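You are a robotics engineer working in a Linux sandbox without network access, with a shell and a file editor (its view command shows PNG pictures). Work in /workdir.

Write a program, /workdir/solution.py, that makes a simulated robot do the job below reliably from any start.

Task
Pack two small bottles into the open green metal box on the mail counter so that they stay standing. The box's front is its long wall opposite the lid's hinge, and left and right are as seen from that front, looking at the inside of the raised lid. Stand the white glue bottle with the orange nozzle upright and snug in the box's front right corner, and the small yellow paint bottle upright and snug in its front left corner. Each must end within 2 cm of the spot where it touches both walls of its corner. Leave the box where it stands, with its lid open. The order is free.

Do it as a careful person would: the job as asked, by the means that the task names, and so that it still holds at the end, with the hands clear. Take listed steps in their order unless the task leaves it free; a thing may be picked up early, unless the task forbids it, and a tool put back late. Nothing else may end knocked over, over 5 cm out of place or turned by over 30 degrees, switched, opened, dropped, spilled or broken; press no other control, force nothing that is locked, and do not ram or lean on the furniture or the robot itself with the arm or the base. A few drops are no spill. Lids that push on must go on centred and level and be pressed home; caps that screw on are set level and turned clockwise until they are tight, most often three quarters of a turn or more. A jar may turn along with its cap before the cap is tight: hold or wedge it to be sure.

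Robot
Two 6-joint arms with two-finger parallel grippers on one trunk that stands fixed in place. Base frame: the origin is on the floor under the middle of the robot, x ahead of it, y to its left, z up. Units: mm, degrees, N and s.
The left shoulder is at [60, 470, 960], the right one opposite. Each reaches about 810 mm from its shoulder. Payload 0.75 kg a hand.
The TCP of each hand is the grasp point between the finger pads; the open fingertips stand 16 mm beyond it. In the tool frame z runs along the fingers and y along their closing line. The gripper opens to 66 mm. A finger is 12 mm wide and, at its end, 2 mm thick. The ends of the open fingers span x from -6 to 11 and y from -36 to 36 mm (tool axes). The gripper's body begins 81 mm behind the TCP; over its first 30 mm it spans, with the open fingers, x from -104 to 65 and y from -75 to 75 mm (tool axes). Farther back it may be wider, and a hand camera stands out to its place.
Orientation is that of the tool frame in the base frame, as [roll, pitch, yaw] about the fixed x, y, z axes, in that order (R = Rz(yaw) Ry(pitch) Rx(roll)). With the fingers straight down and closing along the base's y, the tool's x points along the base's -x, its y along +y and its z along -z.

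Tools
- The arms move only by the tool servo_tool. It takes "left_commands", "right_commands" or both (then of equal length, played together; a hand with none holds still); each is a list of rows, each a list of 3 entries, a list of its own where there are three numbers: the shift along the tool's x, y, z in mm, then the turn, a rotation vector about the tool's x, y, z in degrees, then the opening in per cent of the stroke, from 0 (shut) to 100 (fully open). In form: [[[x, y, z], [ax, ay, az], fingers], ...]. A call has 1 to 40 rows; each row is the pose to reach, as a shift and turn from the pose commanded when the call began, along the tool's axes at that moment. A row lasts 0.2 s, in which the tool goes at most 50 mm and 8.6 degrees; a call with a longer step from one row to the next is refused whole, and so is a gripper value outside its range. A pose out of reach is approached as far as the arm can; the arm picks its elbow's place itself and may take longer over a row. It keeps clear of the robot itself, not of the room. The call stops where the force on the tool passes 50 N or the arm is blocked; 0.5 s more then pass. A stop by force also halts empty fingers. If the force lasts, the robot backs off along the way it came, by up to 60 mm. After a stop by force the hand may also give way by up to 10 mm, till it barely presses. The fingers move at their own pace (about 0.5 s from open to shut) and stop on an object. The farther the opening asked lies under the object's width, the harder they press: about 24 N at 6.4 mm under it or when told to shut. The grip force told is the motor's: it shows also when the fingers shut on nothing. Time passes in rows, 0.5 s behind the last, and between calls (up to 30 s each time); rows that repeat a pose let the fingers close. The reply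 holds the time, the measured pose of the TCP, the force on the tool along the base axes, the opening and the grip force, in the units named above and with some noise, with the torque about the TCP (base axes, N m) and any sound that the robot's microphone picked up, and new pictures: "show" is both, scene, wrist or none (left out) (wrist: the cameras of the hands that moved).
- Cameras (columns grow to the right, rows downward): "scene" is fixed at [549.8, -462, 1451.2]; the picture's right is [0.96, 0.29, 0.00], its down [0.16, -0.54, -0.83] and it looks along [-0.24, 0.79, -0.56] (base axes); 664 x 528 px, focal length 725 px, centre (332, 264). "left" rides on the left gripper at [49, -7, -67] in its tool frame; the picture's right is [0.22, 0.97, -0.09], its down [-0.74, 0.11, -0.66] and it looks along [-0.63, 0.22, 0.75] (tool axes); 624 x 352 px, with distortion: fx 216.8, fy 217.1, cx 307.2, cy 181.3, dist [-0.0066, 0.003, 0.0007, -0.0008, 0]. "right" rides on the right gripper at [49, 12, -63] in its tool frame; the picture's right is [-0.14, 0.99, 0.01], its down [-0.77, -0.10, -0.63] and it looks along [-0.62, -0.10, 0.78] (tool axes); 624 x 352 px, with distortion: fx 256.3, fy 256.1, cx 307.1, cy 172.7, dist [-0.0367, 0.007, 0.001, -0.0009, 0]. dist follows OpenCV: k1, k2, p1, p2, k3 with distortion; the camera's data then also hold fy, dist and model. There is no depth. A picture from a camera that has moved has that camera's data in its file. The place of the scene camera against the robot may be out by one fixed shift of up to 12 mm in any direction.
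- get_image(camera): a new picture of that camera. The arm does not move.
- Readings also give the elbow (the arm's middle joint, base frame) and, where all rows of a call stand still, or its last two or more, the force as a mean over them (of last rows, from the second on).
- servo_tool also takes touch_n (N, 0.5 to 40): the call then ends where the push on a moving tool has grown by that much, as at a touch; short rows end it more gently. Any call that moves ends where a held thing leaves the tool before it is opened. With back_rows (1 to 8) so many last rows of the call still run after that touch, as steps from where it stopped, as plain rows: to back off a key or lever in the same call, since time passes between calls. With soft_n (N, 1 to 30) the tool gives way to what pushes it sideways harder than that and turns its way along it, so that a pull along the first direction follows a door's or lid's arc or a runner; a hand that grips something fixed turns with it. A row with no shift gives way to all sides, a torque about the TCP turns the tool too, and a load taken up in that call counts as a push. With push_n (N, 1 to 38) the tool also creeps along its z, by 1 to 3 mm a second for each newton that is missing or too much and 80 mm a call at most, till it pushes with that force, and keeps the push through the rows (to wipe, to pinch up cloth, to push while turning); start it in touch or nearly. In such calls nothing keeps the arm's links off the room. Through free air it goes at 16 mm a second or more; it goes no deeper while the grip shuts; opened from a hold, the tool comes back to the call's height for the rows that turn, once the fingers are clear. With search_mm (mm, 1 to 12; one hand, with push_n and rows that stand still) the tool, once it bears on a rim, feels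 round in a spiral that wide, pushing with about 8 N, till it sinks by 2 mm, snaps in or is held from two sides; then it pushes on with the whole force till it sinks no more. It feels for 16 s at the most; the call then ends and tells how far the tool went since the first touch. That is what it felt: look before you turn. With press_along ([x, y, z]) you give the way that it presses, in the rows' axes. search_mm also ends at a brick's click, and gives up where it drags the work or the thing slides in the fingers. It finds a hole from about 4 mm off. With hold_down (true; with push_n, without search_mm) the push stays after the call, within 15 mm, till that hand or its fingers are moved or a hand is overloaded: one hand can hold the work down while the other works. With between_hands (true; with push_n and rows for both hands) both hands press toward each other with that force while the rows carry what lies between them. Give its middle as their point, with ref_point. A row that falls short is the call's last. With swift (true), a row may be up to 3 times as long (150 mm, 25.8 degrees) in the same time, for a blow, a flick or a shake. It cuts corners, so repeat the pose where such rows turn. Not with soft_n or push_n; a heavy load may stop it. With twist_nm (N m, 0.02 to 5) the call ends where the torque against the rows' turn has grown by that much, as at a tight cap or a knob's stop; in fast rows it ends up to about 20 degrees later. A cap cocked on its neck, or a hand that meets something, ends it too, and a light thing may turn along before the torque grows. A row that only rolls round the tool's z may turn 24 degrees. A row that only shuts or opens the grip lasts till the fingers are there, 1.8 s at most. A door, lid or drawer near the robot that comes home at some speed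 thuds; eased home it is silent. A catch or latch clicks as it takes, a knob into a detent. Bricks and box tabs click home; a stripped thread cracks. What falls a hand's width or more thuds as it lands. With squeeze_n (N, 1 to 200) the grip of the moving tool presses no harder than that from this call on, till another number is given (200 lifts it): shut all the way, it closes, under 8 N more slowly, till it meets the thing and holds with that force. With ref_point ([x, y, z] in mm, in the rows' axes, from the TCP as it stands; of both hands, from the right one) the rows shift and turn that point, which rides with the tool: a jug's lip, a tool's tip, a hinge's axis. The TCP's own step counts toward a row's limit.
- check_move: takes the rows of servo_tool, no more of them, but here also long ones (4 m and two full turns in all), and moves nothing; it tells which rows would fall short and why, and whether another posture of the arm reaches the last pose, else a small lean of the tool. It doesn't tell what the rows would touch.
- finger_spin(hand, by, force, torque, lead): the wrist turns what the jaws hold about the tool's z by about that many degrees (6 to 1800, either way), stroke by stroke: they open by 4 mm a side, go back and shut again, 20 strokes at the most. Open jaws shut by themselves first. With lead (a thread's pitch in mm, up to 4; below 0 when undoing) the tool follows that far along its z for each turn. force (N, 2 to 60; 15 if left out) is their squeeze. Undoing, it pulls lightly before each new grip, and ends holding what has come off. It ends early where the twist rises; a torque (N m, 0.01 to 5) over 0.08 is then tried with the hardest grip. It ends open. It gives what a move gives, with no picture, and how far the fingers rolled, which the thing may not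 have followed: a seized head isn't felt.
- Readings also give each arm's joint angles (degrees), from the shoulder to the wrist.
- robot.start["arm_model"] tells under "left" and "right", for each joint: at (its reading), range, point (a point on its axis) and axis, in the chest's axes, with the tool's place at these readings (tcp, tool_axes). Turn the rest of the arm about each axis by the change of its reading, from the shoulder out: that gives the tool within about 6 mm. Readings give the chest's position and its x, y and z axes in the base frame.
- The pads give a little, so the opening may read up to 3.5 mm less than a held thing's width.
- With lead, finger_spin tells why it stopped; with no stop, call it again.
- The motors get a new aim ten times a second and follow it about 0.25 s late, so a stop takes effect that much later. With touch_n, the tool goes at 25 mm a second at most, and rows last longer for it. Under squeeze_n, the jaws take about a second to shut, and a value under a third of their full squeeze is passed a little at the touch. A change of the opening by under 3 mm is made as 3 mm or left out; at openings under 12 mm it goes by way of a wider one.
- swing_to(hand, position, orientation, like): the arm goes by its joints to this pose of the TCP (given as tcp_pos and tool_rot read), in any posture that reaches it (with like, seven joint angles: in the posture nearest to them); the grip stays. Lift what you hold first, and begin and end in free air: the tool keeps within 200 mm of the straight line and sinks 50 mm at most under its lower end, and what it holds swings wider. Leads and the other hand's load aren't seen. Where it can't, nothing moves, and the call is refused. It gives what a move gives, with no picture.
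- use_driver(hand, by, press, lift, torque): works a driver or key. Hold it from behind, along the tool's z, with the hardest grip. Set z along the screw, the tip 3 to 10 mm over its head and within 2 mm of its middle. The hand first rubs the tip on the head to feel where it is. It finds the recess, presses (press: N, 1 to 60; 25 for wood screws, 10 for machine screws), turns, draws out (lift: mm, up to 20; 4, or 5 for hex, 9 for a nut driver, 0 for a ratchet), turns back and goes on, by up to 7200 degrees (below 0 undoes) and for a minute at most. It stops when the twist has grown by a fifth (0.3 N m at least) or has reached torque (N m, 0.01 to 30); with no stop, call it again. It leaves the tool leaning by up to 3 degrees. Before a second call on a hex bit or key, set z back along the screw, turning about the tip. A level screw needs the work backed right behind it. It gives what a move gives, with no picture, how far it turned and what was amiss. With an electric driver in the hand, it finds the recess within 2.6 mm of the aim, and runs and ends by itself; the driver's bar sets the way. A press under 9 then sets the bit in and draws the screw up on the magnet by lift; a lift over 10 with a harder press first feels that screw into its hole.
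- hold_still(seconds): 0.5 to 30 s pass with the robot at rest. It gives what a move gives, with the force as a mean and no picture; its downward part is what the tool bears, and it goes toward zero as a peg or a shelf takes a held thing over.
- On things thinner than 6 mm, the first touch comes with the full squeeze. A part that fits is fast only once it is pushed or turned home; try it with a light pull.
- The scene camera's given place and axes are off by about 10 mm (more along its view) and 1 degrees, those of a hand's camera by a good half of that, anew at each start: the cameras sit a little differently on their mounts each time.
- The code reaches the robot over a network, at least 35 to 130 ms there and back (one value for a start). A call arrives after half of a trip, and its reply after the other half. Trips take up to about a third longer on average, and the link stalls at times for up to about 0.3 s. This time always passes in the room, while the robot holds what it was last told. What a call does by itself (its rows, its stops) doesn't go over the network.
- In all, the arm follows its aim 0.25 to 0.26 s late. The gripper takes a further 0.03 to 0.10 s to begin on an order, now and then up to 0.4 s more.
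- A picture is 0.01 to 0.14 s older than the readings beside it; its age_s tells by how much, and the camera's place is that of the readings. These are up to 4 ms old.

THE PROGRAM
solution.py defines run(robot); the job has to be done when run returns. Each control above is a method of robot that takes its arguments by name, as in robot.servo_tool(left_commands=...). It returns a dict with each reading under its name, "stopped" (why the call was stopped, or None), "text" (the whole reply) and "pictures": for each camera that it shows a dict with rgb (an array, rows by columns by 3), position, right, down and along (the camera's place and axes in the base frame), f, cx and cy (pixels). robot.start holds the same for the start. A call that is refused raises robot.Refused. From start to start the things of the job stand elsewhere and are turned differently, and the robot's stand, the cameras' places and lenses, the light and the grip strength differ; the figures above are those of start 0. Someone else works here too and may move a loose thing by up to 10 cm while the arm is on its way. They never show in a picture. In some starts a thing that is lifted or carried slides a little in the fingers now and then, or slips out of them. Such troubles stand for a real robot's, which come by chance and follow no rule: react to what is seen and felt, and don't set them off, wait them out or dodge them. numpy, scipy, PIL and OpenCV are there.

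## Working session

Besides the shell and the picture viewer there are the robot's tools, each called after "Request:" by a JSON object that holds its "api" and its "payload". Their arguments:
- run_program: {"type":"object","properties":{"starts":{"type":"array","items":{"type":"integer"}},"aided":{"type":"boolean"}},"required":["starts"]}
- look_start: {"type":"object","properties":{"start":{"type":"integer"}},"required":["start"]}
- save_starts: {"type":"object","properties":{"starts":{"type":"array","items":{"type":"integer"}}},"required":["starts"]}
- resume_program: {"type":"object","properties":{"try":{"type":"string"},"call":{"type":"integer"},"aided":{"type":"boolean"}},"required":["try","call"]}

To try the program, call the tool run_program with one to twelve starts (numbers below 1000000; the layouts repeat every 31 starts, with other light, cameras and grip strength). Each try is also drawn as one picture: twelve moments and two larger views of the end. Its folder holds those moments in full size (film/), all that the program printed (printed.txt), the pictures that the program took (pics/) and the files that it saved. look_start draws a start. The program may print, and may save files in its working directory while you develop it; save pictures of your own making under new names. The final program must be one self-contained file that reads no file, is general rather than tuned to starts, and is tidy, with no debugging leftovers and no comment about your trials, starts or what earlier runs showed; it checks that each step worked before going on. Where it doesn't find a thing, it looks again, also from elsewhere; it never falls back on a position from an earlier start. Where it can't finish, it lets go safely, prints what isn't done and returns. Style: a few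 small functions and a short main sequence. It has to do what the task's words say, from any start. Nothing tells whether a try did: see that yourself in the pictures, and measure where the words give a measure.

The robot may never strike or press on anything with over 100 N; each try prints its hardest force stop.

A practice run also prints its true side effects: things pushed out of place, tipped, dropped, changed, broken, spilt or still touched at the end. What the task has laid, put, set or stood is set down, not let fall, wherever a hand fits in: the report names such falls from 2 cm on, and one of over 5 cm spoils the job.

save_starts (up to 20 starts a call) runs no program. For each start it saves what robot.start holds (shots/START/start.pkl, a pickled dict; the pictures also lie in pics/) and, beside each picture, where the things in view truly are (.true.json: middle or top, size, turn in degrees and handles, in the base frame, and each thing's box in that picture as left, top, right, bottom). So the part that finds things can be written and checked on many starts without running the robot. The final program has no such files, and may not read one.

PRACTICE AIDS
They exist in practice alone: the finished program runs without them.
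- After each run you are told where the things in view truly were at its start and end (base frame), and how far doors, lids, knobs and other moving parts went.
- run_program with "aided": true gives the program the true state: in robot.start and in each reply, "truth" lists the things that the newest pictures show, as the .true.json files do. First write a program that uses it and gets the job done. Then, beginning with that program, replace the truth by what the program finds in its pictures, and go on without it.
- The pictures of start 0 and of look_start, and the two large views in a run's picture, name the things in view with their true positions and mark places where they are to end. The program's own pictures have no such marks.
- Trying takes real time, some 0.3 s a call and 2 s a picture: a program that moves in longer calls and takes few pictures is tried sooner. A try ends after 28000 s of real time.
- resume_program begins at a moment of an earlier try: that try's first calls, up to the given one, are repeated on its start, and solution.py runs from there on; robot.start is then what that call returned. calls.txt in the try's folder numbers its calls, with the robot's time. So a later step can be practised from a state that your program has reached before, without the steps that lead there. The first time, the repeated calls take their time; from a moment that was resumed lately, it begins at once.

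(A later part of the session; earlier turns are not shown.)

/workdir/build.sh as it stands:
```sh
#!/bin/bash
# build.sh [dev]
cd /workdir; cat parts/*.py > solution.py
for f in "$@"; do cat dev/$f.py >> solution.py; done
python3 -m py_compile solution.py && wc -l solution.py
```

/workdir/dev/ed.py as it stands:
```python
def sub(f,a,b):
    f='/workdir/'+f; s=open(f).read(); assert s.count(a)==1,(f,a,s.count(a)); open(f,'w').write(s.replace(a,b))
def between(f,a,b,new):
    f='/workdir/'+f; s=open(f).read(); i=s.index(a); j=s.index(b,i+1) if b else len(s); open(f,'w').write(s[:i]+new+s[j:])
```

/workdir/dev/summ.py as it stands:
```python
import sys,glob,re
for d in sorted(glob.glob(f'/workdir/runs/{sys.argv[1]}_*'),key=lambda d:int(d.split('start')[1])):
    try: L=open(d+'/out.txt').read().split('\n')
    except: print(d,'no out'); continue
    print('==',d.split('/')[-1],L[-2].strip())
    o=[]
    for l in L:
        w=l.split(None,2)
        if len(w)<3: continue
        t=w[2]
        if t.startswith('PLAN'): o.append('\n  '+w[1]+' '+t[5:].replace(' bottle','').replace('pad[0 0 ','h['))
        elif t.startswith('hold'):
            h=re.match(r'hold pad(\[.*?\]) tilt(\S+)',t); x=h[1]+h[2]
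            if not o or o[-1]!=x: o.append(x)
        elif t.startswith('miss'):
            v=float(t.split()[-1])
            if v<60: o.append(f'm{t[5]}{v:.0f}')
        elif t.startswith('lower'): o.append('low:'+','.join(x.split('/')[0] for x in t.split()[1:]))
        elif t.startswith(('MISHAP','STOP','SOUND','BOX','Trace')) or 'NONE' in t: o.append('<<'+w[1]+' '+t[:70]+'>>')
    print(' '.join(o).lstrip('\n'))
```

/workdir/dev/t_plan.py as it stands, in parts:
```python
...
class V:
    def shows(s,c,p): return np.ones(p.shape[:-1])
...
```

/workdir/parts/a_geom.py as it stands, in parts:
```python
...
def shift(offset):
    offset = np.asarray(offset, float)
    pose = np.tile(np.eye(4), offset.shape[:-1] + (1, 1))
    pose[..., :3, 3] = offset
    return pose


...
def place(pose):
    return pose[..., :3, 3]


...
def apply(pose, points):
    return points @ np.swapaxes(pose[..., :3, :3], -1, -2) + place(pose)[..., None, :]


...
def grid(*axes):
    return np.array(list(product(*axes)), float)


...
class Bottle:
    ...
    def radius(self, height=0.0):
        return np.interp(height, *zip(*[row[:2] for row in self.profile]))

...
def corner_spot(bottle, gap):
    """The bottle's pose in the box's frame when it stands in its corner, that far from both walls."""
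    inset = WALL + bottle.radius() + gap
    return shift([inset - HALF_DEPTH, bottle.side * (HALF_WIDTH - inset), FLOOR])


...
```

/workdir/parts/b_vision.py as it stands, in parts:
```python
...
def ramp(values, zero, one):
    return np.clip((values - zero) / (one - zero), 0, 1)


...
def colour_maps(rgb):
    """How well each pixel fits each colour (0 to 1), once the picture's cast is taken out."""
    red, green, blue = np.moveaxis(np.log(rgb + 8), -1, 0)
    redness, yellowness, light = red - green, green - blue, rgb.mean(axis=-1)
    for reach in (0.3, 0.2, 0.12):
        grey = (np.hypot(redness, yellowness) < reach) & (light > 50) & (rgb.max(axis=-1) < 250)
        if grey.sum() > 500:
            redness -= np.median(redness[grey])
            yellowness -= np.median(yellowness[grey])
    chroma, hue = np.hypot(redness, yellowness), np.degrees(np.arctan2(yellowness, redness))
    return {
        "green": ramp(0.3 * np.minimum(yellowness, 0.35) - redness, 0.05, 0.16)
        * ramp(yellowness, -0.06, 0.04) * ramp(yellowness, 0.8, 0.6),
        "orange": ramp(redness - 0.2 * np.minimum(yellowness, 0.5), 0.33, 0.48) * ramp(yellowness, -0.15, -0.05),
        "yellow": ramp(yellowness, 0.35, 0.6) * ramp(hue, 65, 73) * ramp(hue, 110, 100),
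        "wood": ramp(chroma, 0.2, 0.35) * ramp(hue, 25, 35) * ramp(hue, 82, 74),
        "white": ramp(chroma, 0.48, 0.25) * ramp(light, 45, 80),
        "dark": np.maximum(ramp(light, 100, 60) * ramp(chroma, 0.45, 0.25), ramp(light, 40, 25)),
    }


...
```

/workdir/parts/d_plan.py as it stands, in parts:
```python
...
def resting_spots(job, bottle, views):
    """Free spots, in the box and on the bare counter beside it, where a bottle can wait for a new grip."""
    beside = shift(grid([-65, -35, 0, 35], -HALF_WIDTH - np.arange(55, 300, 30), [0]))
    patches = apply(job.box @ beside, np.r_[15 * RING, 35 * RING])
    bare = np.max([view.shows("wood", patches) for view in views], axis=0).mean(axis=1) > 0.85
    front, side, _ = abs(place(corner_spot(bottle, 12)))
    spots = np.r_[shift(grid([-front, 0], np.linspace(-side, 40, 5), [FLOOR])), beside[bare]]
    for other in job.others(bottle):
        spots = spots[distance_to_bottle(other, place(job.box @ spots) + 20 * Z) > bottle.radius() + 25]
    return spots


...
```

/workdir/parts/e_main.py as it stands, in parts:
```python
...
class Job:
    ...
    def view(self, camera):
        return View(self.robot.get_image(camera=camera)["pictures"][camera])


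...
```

View /workdir/dev/v.png

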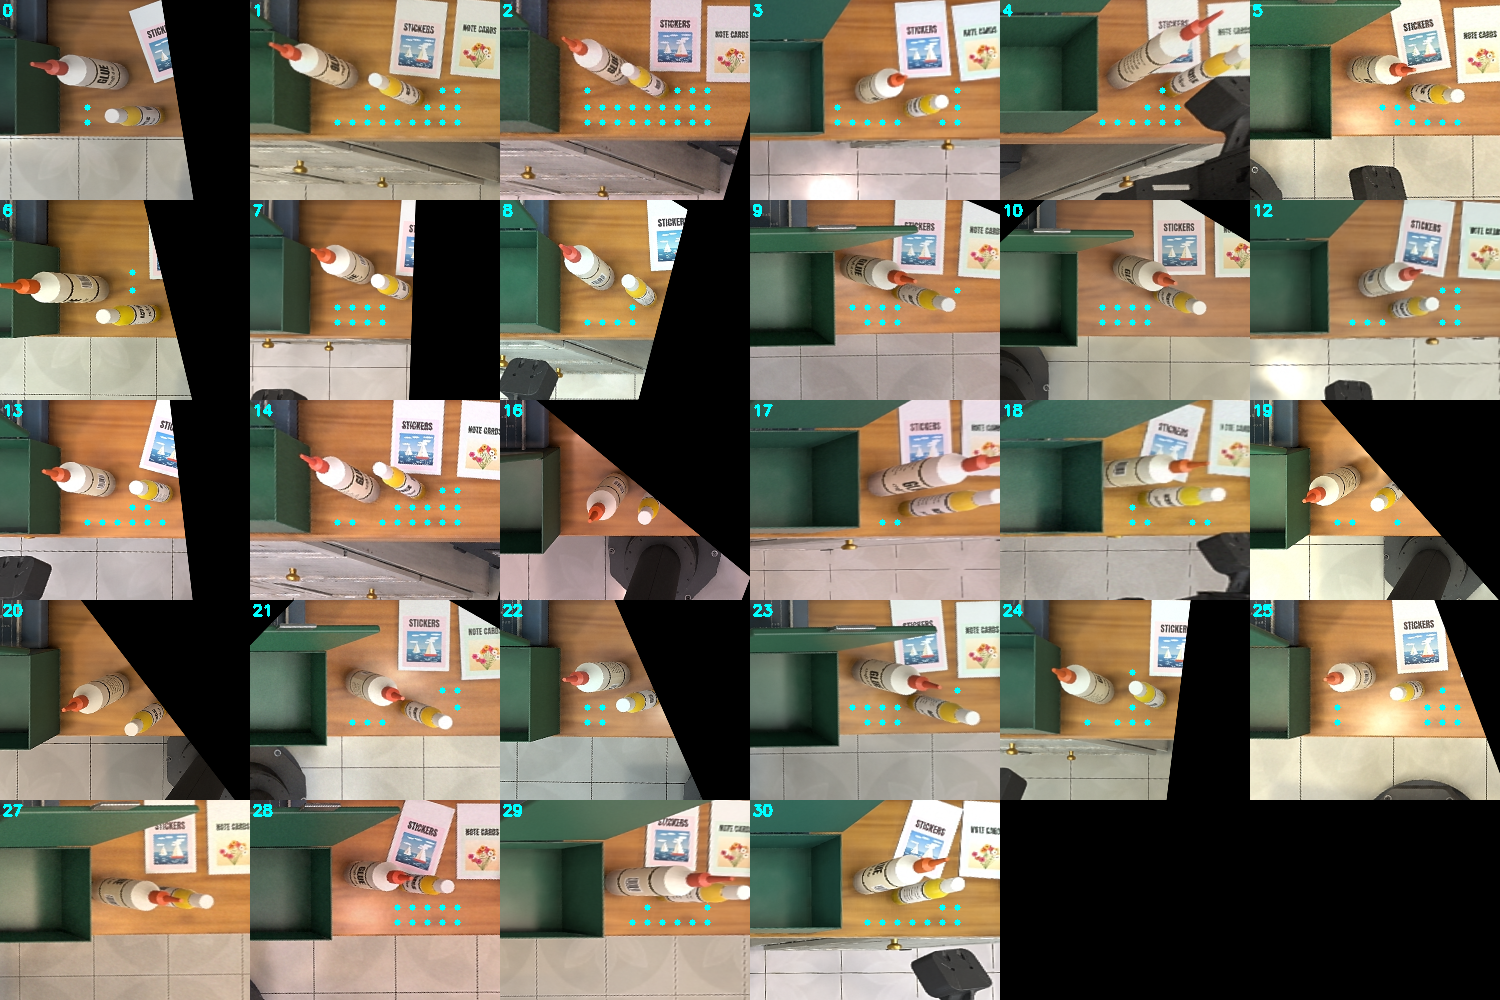

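```bash
cd /workdir; cat > dev/z.py <<'EOF'
from ed import *
f='parts/d_plan.py'
between(f,"    beside = shift(","    for other in job.others","""    front, side, _ = abs(place(corner_spot(bottle, 14)))
    inside = shift(grid([-front, 0], np.linspace(-side, 40, 5), [FLOOR]))
    beside = shift(grid([-front, -20, 15], -HALF_WIDTH - np.arange(55, 300, 30), [0]))
    patches = apply(job.box @ beside, np.r_[10 * RING, (bottle.radius() + 8) * RING])
    bare = np.max([view.shows("wood", patches) for view in views], axis=0).mean(axis=1) > 0.7
    spots = np.r_[inside, beside[bare]]
""")
sub('parts/b_vision.py','ramp(chroma, 0.2, 0.35) * ramp(hue, 25, 35) * ramp(hue, 82, 74)','ramp(chroma, 0.15, 0.28) * ramp(hue, 15, 25) * ramp(hue, 92, 84)')
EOF
python3 dev/z.py; python3 dev/t_plan.py 1; ./build.sh spy
```

```text
0 [516. 300. 856.] | pl h90 t40 tw3,-10 s583 p43,19 | gl h108 t45 tw1,6 s564 p35,18 
1 [547. 221. 864.] | pr h90 t45 tw-1,5 s564 p28,31 [ -51 -205]| pl h90 t40 tw0,8 s559 p41,22 | gl h108 t50 tw7,-3 s577 p29,15 
2 [540. 233. 850.] | pr h90 t45 tw-2,6 s564 p27,30 [ -51 -205]| pl h90 t35 tw1,6 s561 p47,27 | gl h108 t50 tw-5,-2 s595 p30,11 
3 [602. 134. 862.] | pr h90 t45 tw-5,5 s554 p26,29 [ -51 -175]| pl h90 t50 tw6,18 s580 p27,11 | gr h108 t55 tw8,-5 s591 p15,26 
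4 [586.  86. 866.] | pr h90 t50 tw-1,1 s564 p18,26 [-51 -86]| pl h90 t45 tw-1,5 s581 p36,20 | gr h108 t50 tw-1,1 s570 p26,28 
5 [539. 235. 852.] | pr h90 t45 tw-1,-1 s569 p28,31 [ -51 -205]| pl h90 t40 tw5,-1 s550 p38,19 | gl h108 t50 tw6,13 s587 p29,12 
6 [565. 244. 868.] | pl h90 t55 tw10,-48 s594 p22,102 | gl h108 t50 tw3,4 s573 p29,16 
7 [608. 151. 864.] | pr h90 t50 tw-2,4 s560 p21,24 [ -51 -175]| pl h90 t50 tw-2,6 s589 p28,10 | gr h108 t60 tw19,-10 s594 p13,21 
8 [552. 235. 860.] | pr h90 t50 tw-4,-5 s571 p23,26 [ -51 -205]| pl h90 t40 tw-3,-9 s573 p42,21 | gl h108 t50 tw3,-8 s589 p30,15 
9 [573.  47. 850.] | pr h90 t45 tw-0,-4 s562 p25,30 [-51 -54]| pl h90 t45 tw-3,-10 s577 p34,18 | gr h108 t50 tw2,1 s556 p25,21 
10 [561. 231. 856.] | pr h90 t50 tw2,5 s567 p21,25 [ -51 -205]| pl h90 t40 tw4,1 s571 p41,20 | gr h108 t60 tw-10,5 s590 p14,14 [ -42 -175]| gl h108 t40 tw1,4 s565 p42,31 
12 [534.  95. 852.] | pr h90 t40 tw-1,4 s569 p32,37 [-51 -86]| pl h90 t40 tw1,-9 s563 p40,22 | gr h108 t45 tw-6,6 s557 p31,31 
13 [569. 177. 864.] | pr h90 t45 tw-8,5 s565 p28,32 [ -51 -175]| pl h90 t40 tw-3,-5 s576 p43,24 | gr h108 t60 tw-26,-6 s588 p10,20 
14 [515. 250. 860.] | pr h90 t50 tw-4,-2 s577 p20,27 [ -51 -175]| pl h90 t35 tw-3,4 s536 p45,27 | gl h108 t45 tw-3,-5 s576 p36,20 
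16 [603. 139. 850.] | pr h90 t45 tw-2,-5 s555 p26,29 [ -51 -175]| pl h90 t45 tw-6,-8 s595 p36,17 | gr h108 t55 tw10,0 s591 p15,25 
17 [576. 285. 864.] | pl h90 t55 tw-2,-46 s581 p19,105 | gl h108 t55 tw4,45 s585 p22,9 
18 [549. 231. 858.] | pr h90 t45 tw-6,4 s556 p31,29 [ -51 -235]| pl h90 t40 tw-4,-1 s582 p43,20 | gl h108 t50 tw6,10 s588 p30,14 
19 [533. 186. 866.] | pr h90 t45 tw2,-2 s556 p30,30 [ -51 -175]| pl h90 t40 tw-5,-7 s562 p41,22 | gr h108 t55 tw9,3 s591 p20,26 
20 [556. 179. 862.] | pr h90 t45 tw3,-5 s560 p26,31 [ -51 -175]| pl h90 t40 tw1,1 s571 p42,22 | gr h108 t55 tw-9,-1 s596 p17,27 
21 [621. 128. 852.] | pr h90 t45 tw-3,-6 s559 p24,29 [ -51 -175]| pl h90 t50 tw4,17 s592 p28,11 | gr h108 t55 tw11,-1 s595 p17,26 
22 [581. 243. 860.] | pr h90 t50 tw-5,-1 s562 p23,25 [ -51 -235]| pl h90 t45 tw-1,4 s569 p33,14 | gr h108 t60 tw-17,-8 s595 p15,14 [ -42 -205]| gl h108 t45 tw-5,-8 s564 p35,24 
23 [584. 225. 854.] | pr h90 t50 tw6,6 s576 p20,27 [ -51 -205]| pl h90 t45 tw2,-5 s570 p33,13 | gr h66 t60 tw-17,-20 s591 p10,10 [ -20 -205]| gl h108 t50 tw-2,2 s580 p28,16 
24 [548. 207. 852.] | pr h90 t35 tw1,-3 s554 p46,41 [ -51 -265]| pl h90 t45 tw-1,6 s596 p36,12 | gl h108 t50 tw-5,14 s574 p28,14 
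25 [625. 105. 858.] | pr h90 t55 tw1,5 s587 p13,24 [-51 -86]| pl h90 t50 tw7,-6 s586 p28,12 | gr h108 t60 tw1,8 s579 p12,17 
27 [596. 214. 856.] | pr h90 t45 tw-0,0 s553 p31,27 [ -51 -265]| pl h90 t50 tw-1,-1 s588 p28,19 [  0 -86]| pl h90 t40 tw-0,0 s561 p40,23 | gl h108 t50 tw8,9 s591 p30,17 
28 [622.  93. 854.] | pr h90 t50 tw-11,5 s585 p18,29 [-51 -86]| pl h90 t45 tw-2,-1 s586 p35,21 | gr h108 t55 tw-7,7 s575 p17,22 
29 [594. 189. 858.] | pr h90 t40 tw-6,3 s545 p38,34 [ -51 -265]| pl h90 t55 tw4,53 s589 p20,92 | gr h108 t50 tw-3,1 s583 p29,23 [ -42 -235]| gl h108 t55 tw-4,-19 s582 p21,10 
30 [581. 137. 858.] | pr h90 t50 tw-15,-4 s590 p17,30 [-51 -86]| pl h90 t40 tw-2,-5 s551 p39,25 | gr h108 t55 tw5,-6 s579 p15,23 
46 [557. 122. 852.] | pr h90 t45 tw0,-0 s582 p23,34 [-51 -86]| pl h90 t40 tw3,8 s556 p39,22 | gr h108 t50 tw-10,-0 s571 p24,27 
0.5621562004089355
1081 solution.py
```

Request:
{"api": "run_program", "payload": {"starts": [101,106,107,108,109,110,111,112], "aided": true}}

```text
start 101: the program ran to its end; ended at 190 s after 129 calls; force stops 0; side effects: none; picture: runs/009_start101/film.png
truly, at the start (base frame, mm): glue bottle middle [600.0, 37.0, 929.0], turned -167.0 degrees; cash box inside top [552.0, 235.0, 862.0], turned -83.0 degrees; acrylic paint bottle middle [570.0, -59.0, 908.0], turned 91.0 degrees; cash box middle [552.0, 235.0, 894.0], turned -83.0 degrees; cash box lid middle [664.0, 249.0, 1013.0], turned to 105.0 degrees (shut 0.0, open 105.0); tape roll middle [531.0, 498.0, 871.0], turned -96.0 degrees
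truly, at the end (base frame, mm): glue bottle middle [508.0, 139.0, 932.0], turned -161.0 degrees; cash box inside top [551.0, 237.0, 862.0], turned -83.0 degrees; acrylic paint bottle middle [475.0, 327.0, 911.0], turned 74.0 degrees; outgoing parcel middle [506.0, 683.0, 904.0], turned -79.0 degrees; tape roll middle [531.0, 498.0, 871.0], turned -96.0 degrees; label maker print key middle [618.0, -436.0, 886.0], slid to -0.0 (shut 0.0, open 3.0)
truly, parts that move: cash box lid turns from 0 (shut) to 105 (open) degrees: 105 at the start, 105 to 105 on the way, 105 at the end; label maker switch slides from 0 (shut) to 16 (open) mm: 0 at the start, 0 to 0 on the way, 0 at the end; laminator switch slides from 0 (shut) to 16 (open) mm: 0 at the start, 0 to 0 on the way, 0 at the end; sealer arm turns from 0 (shut) to 16 (open) degrees: -0 at the start, -0 to -0 on the way, -0 at the end; postage print key slides from 0 (shut) to 3 (open) mm: -0 at the start, -0 to -0 on the way, -0 at the end; postage zero key slides from 0 (shut) to 3 (open) mm: -0 at the start, -0 to -0 on the way, -0 at the end; label roll lid turns from 0 (shut) to 100 (open) degrees: -0 at the start, -0 to -0 on the way, -0 at the end; label maker Z key slides from 0 (shut) to 3 (open) mm: -0 at the start, -0 to -0 on the way, -0 at the end
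Setback with the paint bottle: the paint bottle has left the fingers

start 106: the program ran to its end; ended at 273 s after 182 calls; force stops 0; side effects: none; picture: runs/009_start106/film.png
truly, at the start (base frame, mm): glue bottle middle [572.0, -27.0, 933.0], turned -125.0 degrees; cash box inside top [569.0, 178.0, 866.0], turned -93.0 degrees; acrylic paint bottle middle [546.0, -147.0, 912.0], turned 63.0 degrees; cash box middle [569.0, 178.0, 898.0], turned -93.0 degrees; cash box lid middle [682.0, 171.0, 1017.0], turned to 105.0 degrees (shut 0.0, open 105.0); label maker switch middle [526.0, -359.0, 895.0], slid to 0.0 (shut 0.0, open 16.0); label maker Z key middle [544.0, -358.0, 891.0], slid to -0.0 (shut 0.0, open 3.0); sticker pack middle [656.0, -171.0, 865.0], turned -108.0 degrees; label maker X key middle [542.0, -375.0, 891.0], slid to -0.0 (shut 0.0, open 3.0); label maker A key middle [565.0, -355.0, 891.0], slid to -0.0 (shut 0.0, open 3.0); tape roll middle [617.0, 406.0, 875.0], turned -79.0 degrees; label maker S key middle [563.0, -372.0, 891.0], slid to -0.0 (shut 0.0, open 3.0); label maker C key middle [540.0, -393.0, 891.0], slid to -0.0 (shut 0.0, open 3.0); label maker Q key middle [585.0, -351.0, 891.0], slid to -0.0 (shut 0.0, open 3.0)
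truly, at the end (base frame, mm): glue bottle middle [520.0, 95.0, 936.0], turned -89.0 degrees; cash box inside top [569.0, 178.0, 866.0], turned -93.0 degrees; acrylic paint bottle middle [515.0, 276.0, 915.0], turned 107.0 degrees; label maker print key middle [522.0, -502.0, 891.0], slid to -0.0 (shut 0.0, open 3.0); label maker clear key middle [524.0, -483.0, 891.0], slid to -0.0 (shut 0.0, open 3.0); label maker M key middle [530.0, -462.0, 891.0], slid to -0.0 (shut 0.0, open 3.0); label maker N key middle [533.0, -445.0, 891.0], slid to -0.0 (shut 0.0, open 3.0); label maker K key middle [549.0, -476.0, 891.0], slid to -0.0 (shut 0.0, open 3.0); label maker J key middle [551.0, -459.0, 891.0], slid to -0.0 (shut 0.0, open 3.0); label maker V key middle [537.0, -410.0, 891.0], slid to -0.0 (shut 0.0, open 3.0); label maker P key middle [565.0, -507.0, 891.0], slid to -0.0 (shut 0.0, open 3.0); label maker H key middle [553.0, -441.0, 891.0], slid to -0.0 (shut 0.0, open 3.0); label maker O key middle [567.0, -490.0, 891.0], slid to -0.0 (shut 0.0, open 3.0); label maker C key middle [540.0, -393.0, 891.0], slid to -0.0 (shut 0.0, open 3.0); label maker I key middle [569.0, -473.0, 891.0], slid to -0.0 (shut 0.0, open 3.0); label maker switch middle [526.0, -359.0, 895.0], slid to 0.0 (shut 0.0, open 16.0)
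truly, parts that move: cash box lid turns from 0 (shut) to 105 (open) degrees: 105 at the start, 105 to 105 on the way, 105 at the end; label maker switch slides from 0 (shut) to 16 (open) mm: 0 at the start, 0 to 0 on the way, 0 at the end; label maker Z key slides from 0 (shut) to 3 (open) mm: -0 at the start, -0 to -0 on the way, -0 at the end; label maker X key slides from 0 (shut) to 3 (open) mm: -0 at the start, -0 to -0 on the way, -0 at the end; label maker A key slides from 0 (shut) to 3 (open) mm: -0 at the start, -0 to -0 on the way, -0 at the end; label maker S key slides from 0 (shut) to 3 (open) mm: -0 at the start, -0 to -0 on the way, -0 at the end; label maker C key slides from 0 (shut) to 3 (open) mm: -0 at the start, -0 to -0 on the way, -0 at the end; label maker Q key slides from 0 (shut) to 3 (open) mm: -0 at the start, -0 to -0 on the way, -0 at the end
Setback with the glue bottle: the glue bottle has left the fingers
Setback with the glue bottle: stopped in row 9 (right hand): the held thing left the tool; the commanded pose is now the measured one

start 107: the program ran to its end; ended at 171 s after 123 calls; force stops 0; side effects: none; picture: runs/009_start107/film.png
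truly, at the start (base frame, mm): glue bottle middle [538.0, 18.0, 930.0], turned 25.0 degrees; cash box inside top [515.0, 250.0, 863.0], turned -84.0 degrees; acrylic paint bottle middle [547.0, -79.0, 909.0], turned -66.0 degrees; cash box middle [515.0, 250.0, 895.0], turned -84.0 degrees; invoice middle [661.0, -609.0, 861.0], its own corners [[568.0, -759.0, 861.0], [783.0, -737.0, 861.0], [755.0, -460.0, 861.0], [540.0, -482.0, 861.0]], 100% lying open; cash box lid middle [628.0, 262.0, 1014.0], turned to 105.0 degrees (shut 0.0, open 105.0); label maker switch middle [560.0, -315.0, 893.0], slid to 0.0 (shut 0.0, open 16.0); label maker X key middle [579.0, -327.0, 888.0], slid to -0.0 (shut 0.0, open 3.0); label maker middle [627.0, -372.0, 882.0], turned -84.0 degrees; label maker Z key middle [577.0, -309.0, 888.0], slid to -0.0 (shut 0.0, open 3.0)
truly, at the end (base frame, mm): glue bottle middle [474.0, 156.0, 933.0], turned 30.0 degrees; cash box inside top [515.0, 250.0, 863.0], turned -84.0 degrees; acrylic paint bottle middle [442.0, 339.0, 912.0], turned -23.0 degrees; label maker clear key middle [587.0, -436.0, 888.0], slid to -0.0 (shut 0.0, open 3.0); label maker N key middle [586.0, -397.0, 888.0], slid to -0.0 (shut 0.0, open 3.0); label maker B key middle [584.0, -379.0, 888.0], slid to -0.0 (shut 0.0, open 3.0); label maker V key middle [583.0, -362.0, 888.0], slid to -0.0 (shut 0.0, open 3.0); label maker switch middle [560.0, -315.0, 893.0], slid to 0.0 (shut 0.0, open 16.0)
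truly, parts that move: cash box lid turns from 0 (shut) to 105 (open) degrees: 105 at the start, 105 to 105 on the way, 105 at the end; label maker switch slides from 0 (shut) to 16 (open) mm: 0 at the start, 0 to 0 on the way, 0 at the end; label maker X key slides from 0 (shut) to 3 (open) mm: -0 at the start, -0 to -0 on the way, -0 at the end; label maker Z key slides from 0 (shut) to 3 (open) mm: -0 at the start, -0 to -0 on the way, -0 at the end; sealer arm turns from 0 (shut) to 16 (open) degrees: -0 at the start, -0 to -0 on the way, -0 at the end; laminator switch slides from 0 (shut) to 16 (open) mm: 0 at the start, 0 to 0 on the way, 0 at the end; label maker A key slides from 0 (shut) to 3 (open) mm: -0 at the start, -0 to -0 on the way, -0 at the end; label maker Q key slides from 0 (shut) to 3 (open) mm: -0 at the start, -0 to -0 on the way, -0 at the end

start 108: the program ran to its end; ended at 189 s after 136 calls; force stops 0; side effects: none; picture: runs/009_start108/film.png
truly, at the start (base frame, mm): 
truly, at the end (base frame, mm): glue bottle middle [511.0, 36.0, 925.0], turned -137.0 degrees; cash box inside top [558.0, 122.0, 855.0], turned -87.0 degrees; acrylic paint bottle middle [496.0, 213.0, 904.0], turned 78.0 degrees; outgoing parcel middle [544.0, 572.0, 897.0], turned -83.0 degrees; label maker print key middle [563.0, -550.0, 879.0], slid to -0.0 (shut 0.0, open 3.0); label maker clear key middle [566.0, -531.0, 879.0], slid to -0.0 (shut 0.0, open 3.0); label maker M key middle [573.0, -510.0, 879.0], slid to -0.0 (shut 0.0, open 3.0); label maker N key middle [576.0, -493.0, 879.0], slid to -0.0 (shut 0.0, open 3.0); label maker B key middle [579.0, -475.0, 879.0], slid to -0.0 (shut 0.0, open 3.0); label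 maker L key middle [587.0, -542.0, 879.0], slid to -0.0 (shut 0.0, open 3.0); label maker K key middle [590.0, -525.0, 879.0], slid to -0.0 (shut 0.0, open 3.0); label maker V key middle [582.0, -458.0, 879.0], slid to -0.0 (shut 0.0, open 3.0); label maker J key middle [593.0, -507.0, 879.0], slid to -0.0 (shut 0.0, open 3.0); label maker switch middle [573.0, -407.0, 884.0], slid to 0.0 (shut 0.0, open 16.0); label maker H key middle [597.0, -490.0, 879.0], slid to -0.0 (shut 0.0, open 3.0); label maker G key middle [600.0, -473.0, 879.0], slid to -0.0 (shut 0.0, open 3.0)
truly, parts that move: label maker print key slides from 0 (shut) to 3 (open) mm: -0 at the start, -0 to -0 on the way, -0 at the end; label maker clear key slides from 0 (shut) to 3 (open) mm: -0 at the start, -0 to -0 on the way, -0 at the end; label maker M key slides from 0 (shut) to 3 (open) mm: -0 at the start, -0 to -0 on the way, -0 at the end; label maker N key slides from 0 (shut) to 3 (open) mm: -0 at the start, -0 to -0 on the way, -0 at the end; label maker B key slides from 0 (shut) to 3 (open) mm: -0 at the start, -0 to -0 on the way, -0 at the end; label maker L key slides from 0 (shut) to 3 (open) mm: -0 at the start, -0 to -0 on the way, -0 at the end; label maker K key slides from 0 (shut) to 3 (open) mm: -0 at the start, -0 to -0 on the way, -0 at the end; label maker V key slides from 0 (shut) to 3 (open) mm: -0 at the start, -0 to -0 on the way, -0 at the end

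start 109: the program ran to its end; ended at 190 s after 134 calls; force stops 0; side effects: none; picture: runs/009_start109/film.png
truly, at the start (base frame, mm): glue bottle middle [593.0, -90.0, 920.0], turned -84.0 degrees; cash box inside top [603.0, 139.0, 853.0], turned -95.0 degrees; acrylic paint bottle middle [571.0, -166.0, 899.0], turned -49.0 degrees; cash box middle [603.0, 139.0, 885.0], turned -95.0 degrees; invoice middle [588.0, -733.0, 851.0], its own corners [[469.0, -863.0, 851.0], [684.0, -881.0, 851.0], [708.0, -603.0, 850.0], [492.0, -585.0, 851.0]], 100% lying open; cash box lid middle [716.0, 129.0, 1004.0], turned to 105.0 degrees (shut 0.0, open 105.0); label maker middle [592.0, -482.0, 872.0], turned -102.0 degrees; label maker R key middle [595.0, -456.0, 877.0], slid to -0.0 (shut 0.0, open 3.0); tape roll middle [626.0, 336.0, 862.0], turned 121.0 degrees; label maker S key middle [582.0, -423.0, 877.0], slid to -0.0 (shut 0.0, open 3.0); label maker E key middle [599.0, -439.0, 877.0], slid to -0.0 (shut 0.0, open 3.0); label maker Z key middle [564.0, -408.0, 877.0], slid to -0.0 (shut 0.0, open 3.0); label maker W key middle [602.0, -422.0, 877.0], slid to -0.0 (shut 0.0, open 3.0); label maker A key middle [585.0, -406.0, 877.0], slid to -0.0 (shut 0.0, open 3.0)
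truly, at the end (base frame, mm): glue bottle middle [546.0, 56.0, 923.0], turned -73.0 degrees; cash box inside top [603.0, 139.0, 853.0], turned -95.0 degrees; acrylic paint bottle middle [552.0, 239.0, 902.0], turned -20.0 degrees; label maker print key middle [531.0, -550.0, 877.0], slid to -0.0 (shut 0.0, open 3.0); label maker clear key middle [535.0, -532.0, 877.0], slid to -0.0 (shut 0.0, open 3.0); label maker M key middle [543.0, -511.0, 877.0], slid to -0.0 (shut 0.0, open 3.0); label maker N key middle [546.0, -494.0, 877.0], slid to -0.0 (shut 0.0, open 3.0); label maker L key middle [556.0, -543.0, 877.0], slid to -0.0 (shut 0.0, open 3.0); label maker B key middle [550.0, -476.0, 877.0], slid to -0.0 (shut 0.0, open 3.0); label maker K key middle [560.0, -526.0, 877.0], slid to -0.0 (shut 0.0, open 3.0); label maker V key middle [553.0, -459.0, 877.0], slid to -0.0 (shut 0.0, open 3.0); label maker J key middle [563.0, -509.0, 877.0], slid to -0.0 (shut 0.0, open 3.0); label maker H key middle [567.0, -492.0, 877.0], slid to -0.0 (shut 0.0, open 3.0); label maker switch middle [546.0, -408.0, 882.0], slid to 0.0 (shut 0.0, open 16.0); label maker P key middle [573.0, -559.0, 877.0], slid to -0.0 (shut 0.0, open 3.0); label maker C key middle [557.0, -442.0, 877.0], slid to -0.0 (shut 0.0, open 3.0)
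truly, parts that move: cash box lid turns from 0 (shut) to 105 (open) degrees: 105 at the start, 105 to 105 on the way, 105 at the end; label maker R key slides from 0 (shut) to 3 (open) mm: -0 at the start, -0 to -0 on the way, -0 at the end; label maker S key slides from 0 (shut) to 3 (open) mm: -0 at the start, -0 to -0 on the way, -0 at the end; label maker E key slides from 0 (shut) to 3 (open) mm: -0 at the start, -0 to -0 on the way, -0 at the end; label maker Z key slides from 0 (shut) to 3 (open) mm: -0 at the start, -0 to -0 on the way, -0 at the end; label maker W key slides from 0 (shut) to 3 (open) mm: -0 at the start, -0 to -0 on the way, -0 at the end; label maker A key slides from 0 (shut) to 3 (open) mm: -0 at the start, -0 to -0 on the way, -0 at the end; label maker Q key slides from 0 (shut) to 3 (open) mm: -0 at the start, -0 to -0 on the way, -0 at the end

start 110: the program ran to its end; ended at 156 s after 117 calls; force stops 0; side effects: none; picture: runs/009_start110/film.png
truly, at the start (base frame, mm): glue bottle middle [609.0, 32.0, 934.0], turned -107.0 degrees; cash box inside top [576.0, 285.0, 867.0], turned -85.0 degrees; acrylic paint bottle middle [564.0, -25.0, 913.0], turned -94.0 degrees; cash box middle [576.0, 285.0, 899.0], turned -85.0 degrees; label maker switch middle [610.0, -281.0, 897.0], slid to 0.0 (shut 0.0, open 16.0); cash box lid middle [689.0, 295.0, 1018.0], turned to 105.0 degrees (shut 0.0, open 105.0); label maker Z key middle [628.0, -275.0, 892.0], slid to -0.0 (shut 0.0, open 3.0)
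truly, at the end (base frame, mm): glue bottle middle [536.0, 190.0, 937.0], turned -97.0 degrees; cash box inside top [576.0, 285.0, 867.0], turned -85.0 degrees; acrylic paint bottle middle [508.0, 378.0, 916.0], turned 37.0 degrees
truly, parts that move: label maker switch slides from 0 (shut) to 16 (open) mm: 0 at the start, 0 to 0 on the way, 0 at the end; cash box lid turns from 0 (shut) to 105 (open) degrees: 105 at the start, 105 to 105 on the way, 105 at the end; label maker Z key slides from 0 (shut) to 3 (open) mm: -0 at the start, -0 to -0 on the way, -0 at the end; label maker A key slides from 0 (shut) to 3 (open) mm: -0 at the start, -0 to -0 on the way, -0 at the end; label maker Q key slides from 0 (shut) to 3 (open) mm: -0 at the start, -0 to -0 on the way, -0 at the end; label maker X key slides from 0 (shut) to 3 (open) mm: -0 at the start, -0 to -0 on the way, -0 at the end; label maker S key slides from 0 (shut) to 3 (open) mm: -0 at the start, -0 to -0 on the way, -0 at the end; label maker W key slides from 0 (shut) to 3 (open) mm: -0 at the start, -0 to -0 on the way, -0 at the end

start 111: the program ran to its end; ended at 178 s after 138 calls; force stops 0; side effects: none; picture: runs/009_start111/film.png
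truly, at the start (base frame, mm): glue bottle middle [588.0, 24.0, 927.0], turned 49.0 degrees; cash box inside top [549.0, 231.0, 860.0], turned -87.0 degrees; acrylic paint bottle middle [544.0, -58.0, 906.0], turned -144.0 degrees; cash box middle [549.0, 231.0, 892.0], turned -87.0 degrees; cash box lid middle [662.0, 236.0, 1011.0], turned to 105.0 degrees (shut 0.0, open 105.0); invoice middle [646.0, -636.0, 858.0], its own corners [[545.0, -780.0, 858.0], [760.0, -770.0, 858.0], [748.0, -492.0, 858.0], [532.0, -501.0, 858.0]], 100% lying open; tape roll middle [563.0, 503.0, 869.0], turned -87.0 degrees; label maker middle [624.0, -373.0, 879.0], turned -94.0 degrees
truly, at the end (base frame, mm): glue bottle middle [504.0, 139.0, 930.0], turned 61.0 degrees; acrylic paint bottle middle [484.0, 320.0, 909.0], turned -121.0 degrees; outgoing parcel middle [537.0, 680.0, 927.0], turned -83.0 degrees; label maker print key middle [572.0, -448.0, 885.0], slid to -0.0 (shut 0.0, open 3.0); tape roll middle [563.0, 503.0, 869.0], turned -87.0 degrees; label maker clear key middle [573.0, -429.0, 885.0], slid to -0.0 (shut 0.0, open 3.0); label maker M key middle [578.0, -407.0, 885.0], slid to -0.0 (shut 0.0, open 3.0); label maker L key middle [596.0, -438.0, 885.0], slid to -0.0 (shut 0.0, open 3.0); label maker N key middle [579.0, -390.0, 885.0], slid to -0.0 (shut 0.0, open 3.0); label maker K key middle [597.0, -420.0, 885.0], slid to -0.0 (shut 0.0, open 3.0); label maker B key middle [581.0, -372.0, 885.0], slid to -0.0 (shut 0.0, open 3.0); label maker J key middle [598.0, -403.0, 885.0], slid to -0.0 (shut 0.0, open 3.0); label maker P key middle [615.0, -451.0, 885.0], slid to -0.0 (shut 0.0, open 3.0); label maker O key middle [616.0, -433.0, 885.0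], slid to -0.0 (shut 0.0, open 3.0); label maker V key middle [582.0, -355.0, 885.0], slid to -0.0 (shut 0.0, open 3.0); label maker H key middle [600.0, -385.0, 885.0], slid to -0.0 (shut 0.0, open 3.0)
truly, parts that move: cash box lid turns from 0 (shut) to 105 (open) degrees: 105 at the start, 105 to 105 on the way, 105 at the end; label maker switch slides from 0 (shut) to 16 (open) mm: 0 at the start, 0 to 0 on the way, 0 at the end; laminator switch slides from 0 (shut) to 16 (open) mm: 0 at the start, 0 to 0 on the way, 0 at the end; sealer arm turns from 0 (shut) to 16 (open) degrees: -0 at the start, -0 to -0 on the way, -0 at the end; label maker Z key slides from 0 (shut) to 3 (open) mm: -0 at the start, -0 to -0 on the way, -0 at the end; label maker A key slides from 0 (shut) to 3 (open) mm: -0 at the start, -0 to -0 on the way, -0 at the end; label maker print key slides from 0 (shut) to 3 (open) mm: -0 at the start, -0 to -0 on the way, -0 at the end; label maker clear key slides from 0 (shut) to 3 (open) mm: -0 at the start, -0 to -0 on the way, -0 at the end

start 112: the program ran to its end; ended at 172 s after 133 calls; force stops 0; side effects: none; picture: runs/009_start112/film.png
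truly, at the start (base frame, mm): glue bottle middle [565.0, -7.0, 935.0], turned 158.0 degrees; cash box inside top [533.0, 187.0, 868.0], turned -88.0 degrees; acrylic paint bottle middle [548.0, -105.0, 914.0], turned -64.0 degrees; cash box middle [533.0, 187.0, 900.0], turned -88.0 degrees; cash box lid middle [647.0, 190.0, 1019.0], turned to 105.0 degrees (shut 0.0, open 105.0); tape roll middle [570.0, 427.0, 877.0], turned -111.0 degrees; label maker switch middle [555.0, -354.0, 898.0], slid to 0.0 (shut 0.0, open 16.0); sticker pack middle [645.0, -152.0, 867.0], turned -97.0 degrees; label maker Z key middle [574.0, -354.0, 893.0], slid to -0.0 (shut 0.0, open 3.0); label maker X key middle [570.0, -371.0, 893.0], slid to -0.0 (shut 0.0, open 3.0); label maker A key middle [595.0, -352.0, 893.0], slid to -0.0 (shut 0.0, open 3.0)
truly, at the end (base frame, mm): glue bottle middle [486.0, 100.0, 938.0], turned 169.0 degrees; cash box inside top [533.0, 187.0, 868.0], turned -88.0 degrees; acrylic paint bottle middle [474.0, 281.0, 917.0], turned -29.0 degrees; label maker print key middle [541.0, -496.0, 893.0], slid to -0.0 (shut 0.0, open 3.0); label maker clear key middle [545.0, -477.0, 893.0], slid to -0.0 (shut 0.0, open 3.0); label maker M key middle [553.0, -456.0, 893.0], slid to -0.0 (shut 0.0, open 3.0); label maker L key middle [566.0, -489.0, 893.0], slid to -0.0 (shut 0.0, open 3.0); label maker N key middle [556.0, -439.0, 893.0], slid to -0.0 (shut 0.0, open 3.0); label maker K key middle [570.0, -472.0, 893.0], slid to -0.0 (shut 0.0, open 3.0); label maker B key middle [560.0, -422.0, 893.0], slid to -0.0 (shut 0.0, open 3.0); label maker J key middle [573.0, -455.0, 893.0], slid to -0.0 (shut 0.0, open 3.0); label maker P key middle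 [584.0, -504.0, 893.0], slid to -0.0 (shut 0.0, open 3.0); label maker O key middle [587.0, -487.0, 893.0], slid to -0.0 (shut 0.0, open 3.0); label maker V key middle [563.0, -405.0, 893.0], slid to -0.0 (shut 0.0, open 3.0); label maker H key middle [577.0, -437.0, 893.0], slid to -0.0 (shut 0.0, open 3.0); label maker I key middle [591.0, -470.0, 893.0], slid to -0.0 (shut 0.0, open 3.0)
truly, parts that move: cash box lid turns from 0 (shut) to 105 (open) degrees: 105 at the start, 105 to 105 on the way, 105 at the end; label maker switch slides from 0 (shut) to 16 (open) mm: 0 at the start, 0 to 0 on the way, 0 at the end; label maker Z key slides from 0 (shut) to 3 (open) mm: -0 at the start, -0 to -0 on the way, -0 at the end; label maker X key slides from 0 (shut) to 3 (open) mm: -0 at the start, -0 to -0 on the way, -0 at the end; label maker A key slides from 0 (shut) to 3 (open) mm: -0 at the start, -0 to -0 on the way, -0 at the end; label maker print key slides from 0 (shut) to 3 (open) mm: -0 at the start, -0 to -0 on the way, -0 at the end; label maker clear key slides from 0 (shut) to 3 (open) mm: -0 at the start, -0 to -0 on the way, -0 at the end; label maker M key slides from 0 (shut) to 3 (open) mm: -0 at the start, -0 to -0 on the way, -0 at the end
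```

```bash
cd /workdir; python3 dev/summ.py 009 | sed 's/<<c[0-9]* MISHAP[^>]*>>//g' | cut -c1-260; grep -h -A1 " lower " runs/009*/out.txt | grep -v '^--' | cut -c8-130 | paste - - | sed 's/fingers.*at//; s/  */ /g'
```

```text
== 009_start101 190.1 c129 end cpu 28
  c10 paint right h[90] tilt50 to [-51 -205 0] [2 1 91]46 <<c33 STOP stopped in row 9 (right hand): the held thing left the tool; the >>   
  c44 paint left h[90] tilt50 to [-61 96 2] [1 -0 91]51 [2 -0 91]44 [2 -0 91]45 low:,4.5,2.1,0.2 mp7 
  c86 glue left h[108] tilt50 to [-52 -88 2] [-0 -0 107]50 [0 -0 107]50 [-0 -0 107]50 low:,3.2,0.5 mg2 mp7 mg1 mp7 mg1
== 009_start106 273.4 c182 end cpu 38
  c10 paint right h[90] tilt45 to [-51 -175 0] [2 1 91]45 low:,4.8,0.2 
  c49 paint left h[90] tilt40 to [-61 96 2] [2 -2 98]40 [2 -2 97]40 [2 -2 98]40 low:,5.7,0.1 mp6 
  c91 glue left h[108] tilt55 to [-52 -88 2] [-0 1 109]55 <<c104 STOP stopped in row 9 (left hand): the held thing left the tool; the c>>   <<c109 see glue  NONE 0.38 2>> 
  c115 glue right h[108] tilt60 to [-52 -88 2] <<c129 STOP stopped in row 9 (right hand): the held thing left the tool; the >>  
  c138 glue right h[108] tilt60 to [-52 -88 2] [0 -0 107]60 [-0 0 107]60 low:,4.9,-0.6 mg9 mp6 mg10 mp6 mg10
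== 009_start107 171.0 c123 end cpu 28
  c10 paint right h[90] tilt40 to [-51 -295 0] [-1 -1 89]38 [-3 -2 90]42 [-2 -2 90]40 low:,2.5,0.1 
  c48 paint left h[90] tilt45 to [-61 96 2] [-2 2 91]44 [-2 2 91]43 low:,7.1,0.5 mp4 
  c87 glue left h[108] tilt45 to [-52 -88 2] [1 -2 111]45 [2 -2 111]45 [1 -2 111]45 low:,3.6,0.5 mg6 mp4 mg5 mp4 mg5
== 009_start108 188.8 c136 end cpu 29
  c10 paint right h[90] tilt45 to [-51 -86 2] [1 1 90]45 [1 0 90]45 [1 1 95]45 low:,5.5,0.4 
  c52 paint left h[90] tilt40 to [-61 96 2] [0 -0 89]39 [-0 -0 89]40 low:,4.2,0.0 mp10 
  c92 glue right h[108] tilt50 to [-52 -88 2] [1 1 109]51 [1 0 109]51 low:,3.1,0.3 mg10 mp10 mg9 mp10 mg9
== 009_start109 189.9 c134 end cpu 30
  c10 paint right h[90] tilt45 to [-51 -175 0] [1 0 90]44 low:,4.6,0.3 
  c48 paint left h[90] tilt50 to [-61 96 2] [-0 1 89]47 [-1 1 89]48 [-1 1 89]49 [-1 1 89]48 low:,5.4,0.9 mp7 
  c86 glue right h[108] tilt55 to [-52 -88 2] [-0 -0 107]55 low:,0.9,0.0 mg7 mp8 mg5 mp9 mg5
== 009_start110 156.2 c117 end cpu 25
  c10 paint left h[90] tilt55 to [-61 96 2] [-0 0 90]54 [0 -0 89]54 low:,0.0,0.1 mp5 
  c46 glue left h[108] tilt55 to [-52 -88 2] [-0 -0 108]55 [0 -0 109]56 [0 -0 108]56 low:,3.6,0.2 mg14 
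  c79 glue left h[108] tilt35 to [-52 -88 2] [1 -1 109]35 low:,2.5,0.2 mg9 mp5 mg9 mp5 mg9
== 009_start111 178.0 c138 end cpu 29
  c10 paint right h[90] tilt45 to [-51 -205 0] [-3 -2 90]45 [-1 -1 88]42 [-1 -0 88]42 [-1 -1 88]41 low:,3.9,-0.0 
  c54 paint left h[90] tilt40 to [-61 96 2] [-2 1 93]40 [-1 1 92]39 [-1 1 92]38 [1 -1 91]39 low:,4.8,0.0 mp8 
  c96 glue left h[108] tilt50 to [-52 -88 2] [-0 0 108]51 low:,0.7,0.2 mg7 mp5 mg8 mp6 mg8
== 009_start112 172.3 c133 end cpu 28
  c10 paint right h[90] tilt40 to [-51 -205 0] [-0 -0 88]40 [1 0 88]40 low:,2.6,0.1 
  c54 paint left h[90] tilt45 to [-61 96 2] [-0 1 88]44 [0 1 88]44 [-0 1 88]44 low:,7.2,0.2 mp8 
  c91 glue left h[108] tilt50 to [-52 -88 2] [1 -1 107]49 [1 -1 107]50 low:,3.8,0.1 mg10 mp8 mg10 mp8 mg10
c79 lower /[-62,96,9] 4.5/4N[-63,96,4] 2.1/13N[-63,97,2] 0.2/17N[-62,97,2]	c81 [-63 101 93] q [-33 -47 62 32 100 -123]
c118 lower /[-55,-89,8] 3.2/7N[-57,-90,5] 0.5/10N[-55,-92,5]	c120 [-56 -91 112] q [-37 -66 93 14 11 -20]
c44 lower /[-52,-175,5] 4.8/9N[-51,-174,1] 0.2/15N[-49,-172,0]	c46 [-49 -171 92] q [46 -43 56 7 32 -9]
c84 lower /[-62,96,10] 5.7/7N[-62,96,4] 0.1/13N[-59,95,4]	c86 [-57 95 102] q [-24 -72 96 1 26 5]
c171 lower /[-51,-88,9] 4.9/5N[-50,-87,4] -0.6/6N[-48,-87,5]	c173 [-50 -88 112] q [53 -35 46 -19 19 21]
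c43 lower /[-53,-294,6] 2.5/9N[-51,-294,4] 0.1/13N[-48,-292,4]	c45 [-51 -295 94] q [45 -51 68 -2 33 0]
c80 lower /[-62,95,9] 7.1/8N[-62,96,2] 0.5/14N[-59,95,2]	c82 [-63 96 93] q [-21 -88 121 12 14 -16]
c112 lower /[-53,-86,8] 3.6/9N[-53,-87,4] 0.5/12N[-50,-89,4]	c114 [-51 -90 115] q [-37 -70 94 -0 20 0]
c47 lower /[-51,-86,11] 5.5/4N[-52,-87,5] 0.4/10N[-50,-84,5]	c49 [-52 -83 100] q [48 -40 49 3 35 3]
c85 lower /[-62,95,9] 4.2/8N[-61,96,4] 0.0/12N[-59,94,4]	c87 [-61 94 94] q [-33 -70 98 8 21 -8]
c125 lower /[-52,-87,8] 3.1/2N[-52,-86,5] 0.3/8N[-50,-84,5]	c127 [-51 -84 114] q [46 -44 58 9 22 -5]
c43 lower /[-51,-174,6] 4.6/7N[-51,-174,2] 0.3/9N[-49,-172,1]	c45 [-48 -173 91] q [43 -43 59 -2 29 4]
c79 lower /[-61,96,10] 5.4/6N[-61,97,4] 0.9/9N[-59,97,4]	c81 [-62 98 93] q [-26 -64 95 -4 12 5]
c123 lower /[-54,-90,5] 0.9/9N[-52,-88,4] 0.0/7N[-51,-88,4]	c125 [-51 -90 110] q [47 -35 46 3 23 -3]
c39 lower /[-61,98,9] 0.0/14N[-60,100,9] 0.1/22N[-60,100,9]	c41 [-62 99 96] q [-30 -42 60 47 103 -117]
c74 lower /[-52,-88,9] 3.6/8N[-51,-88,6] 0.2/11N[-48,-89,6]	c76 [-46 -92 114] q [-29 -65 93 -10 10 12]
c106 lower /[-53,-89,9] 2.5/8N[-53,-90,6] 0.2/13N[-51,-92,6]	c108 [-51 -91 115] q [-30 -61 77 1 39 -2]
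c49 lower /[-50,-206,8] 3.9/5N[-48,-206,4] -0.0/8N[-48,-206,4]	c51 [-50 -206 94] q [49 -39 47 -2 40 2]
c89 lower /[-63,95,9] 4.8/8N[-63,94,4] 0.0/13N[-59,93,4]	c91 [-59 93 96] q [-20 -78 107 2 23 4]
c127 lower /[-52,-87,9] 0.7/9N[-50,-88,8] 0.2/12N[-48,-90,8]	c129 [-50 -89 118] q [-38 -66 93 7 11 -2]
c49 lower /[-50,-205,6] 2.6/7N[-48,-205,3] 0.1/10N[-46,-204,3]	c51 [-47 -205 91] q [45 -48 61 1 37 -1]
c84 lower /[-61,96,10] 7.2/7N[-63,98,3] 0.2/11N[-60,96,3]	c86 [-61 97 90] q [-25 -80 110 15 17 -22]
c122 lower /[-53,-86,10] 3.8/6N[-54,-85,6] 0.1/9N[-51,-88,6]	c124 [-53 -89 113] q [-42 -63 88 20 18 -27]
```

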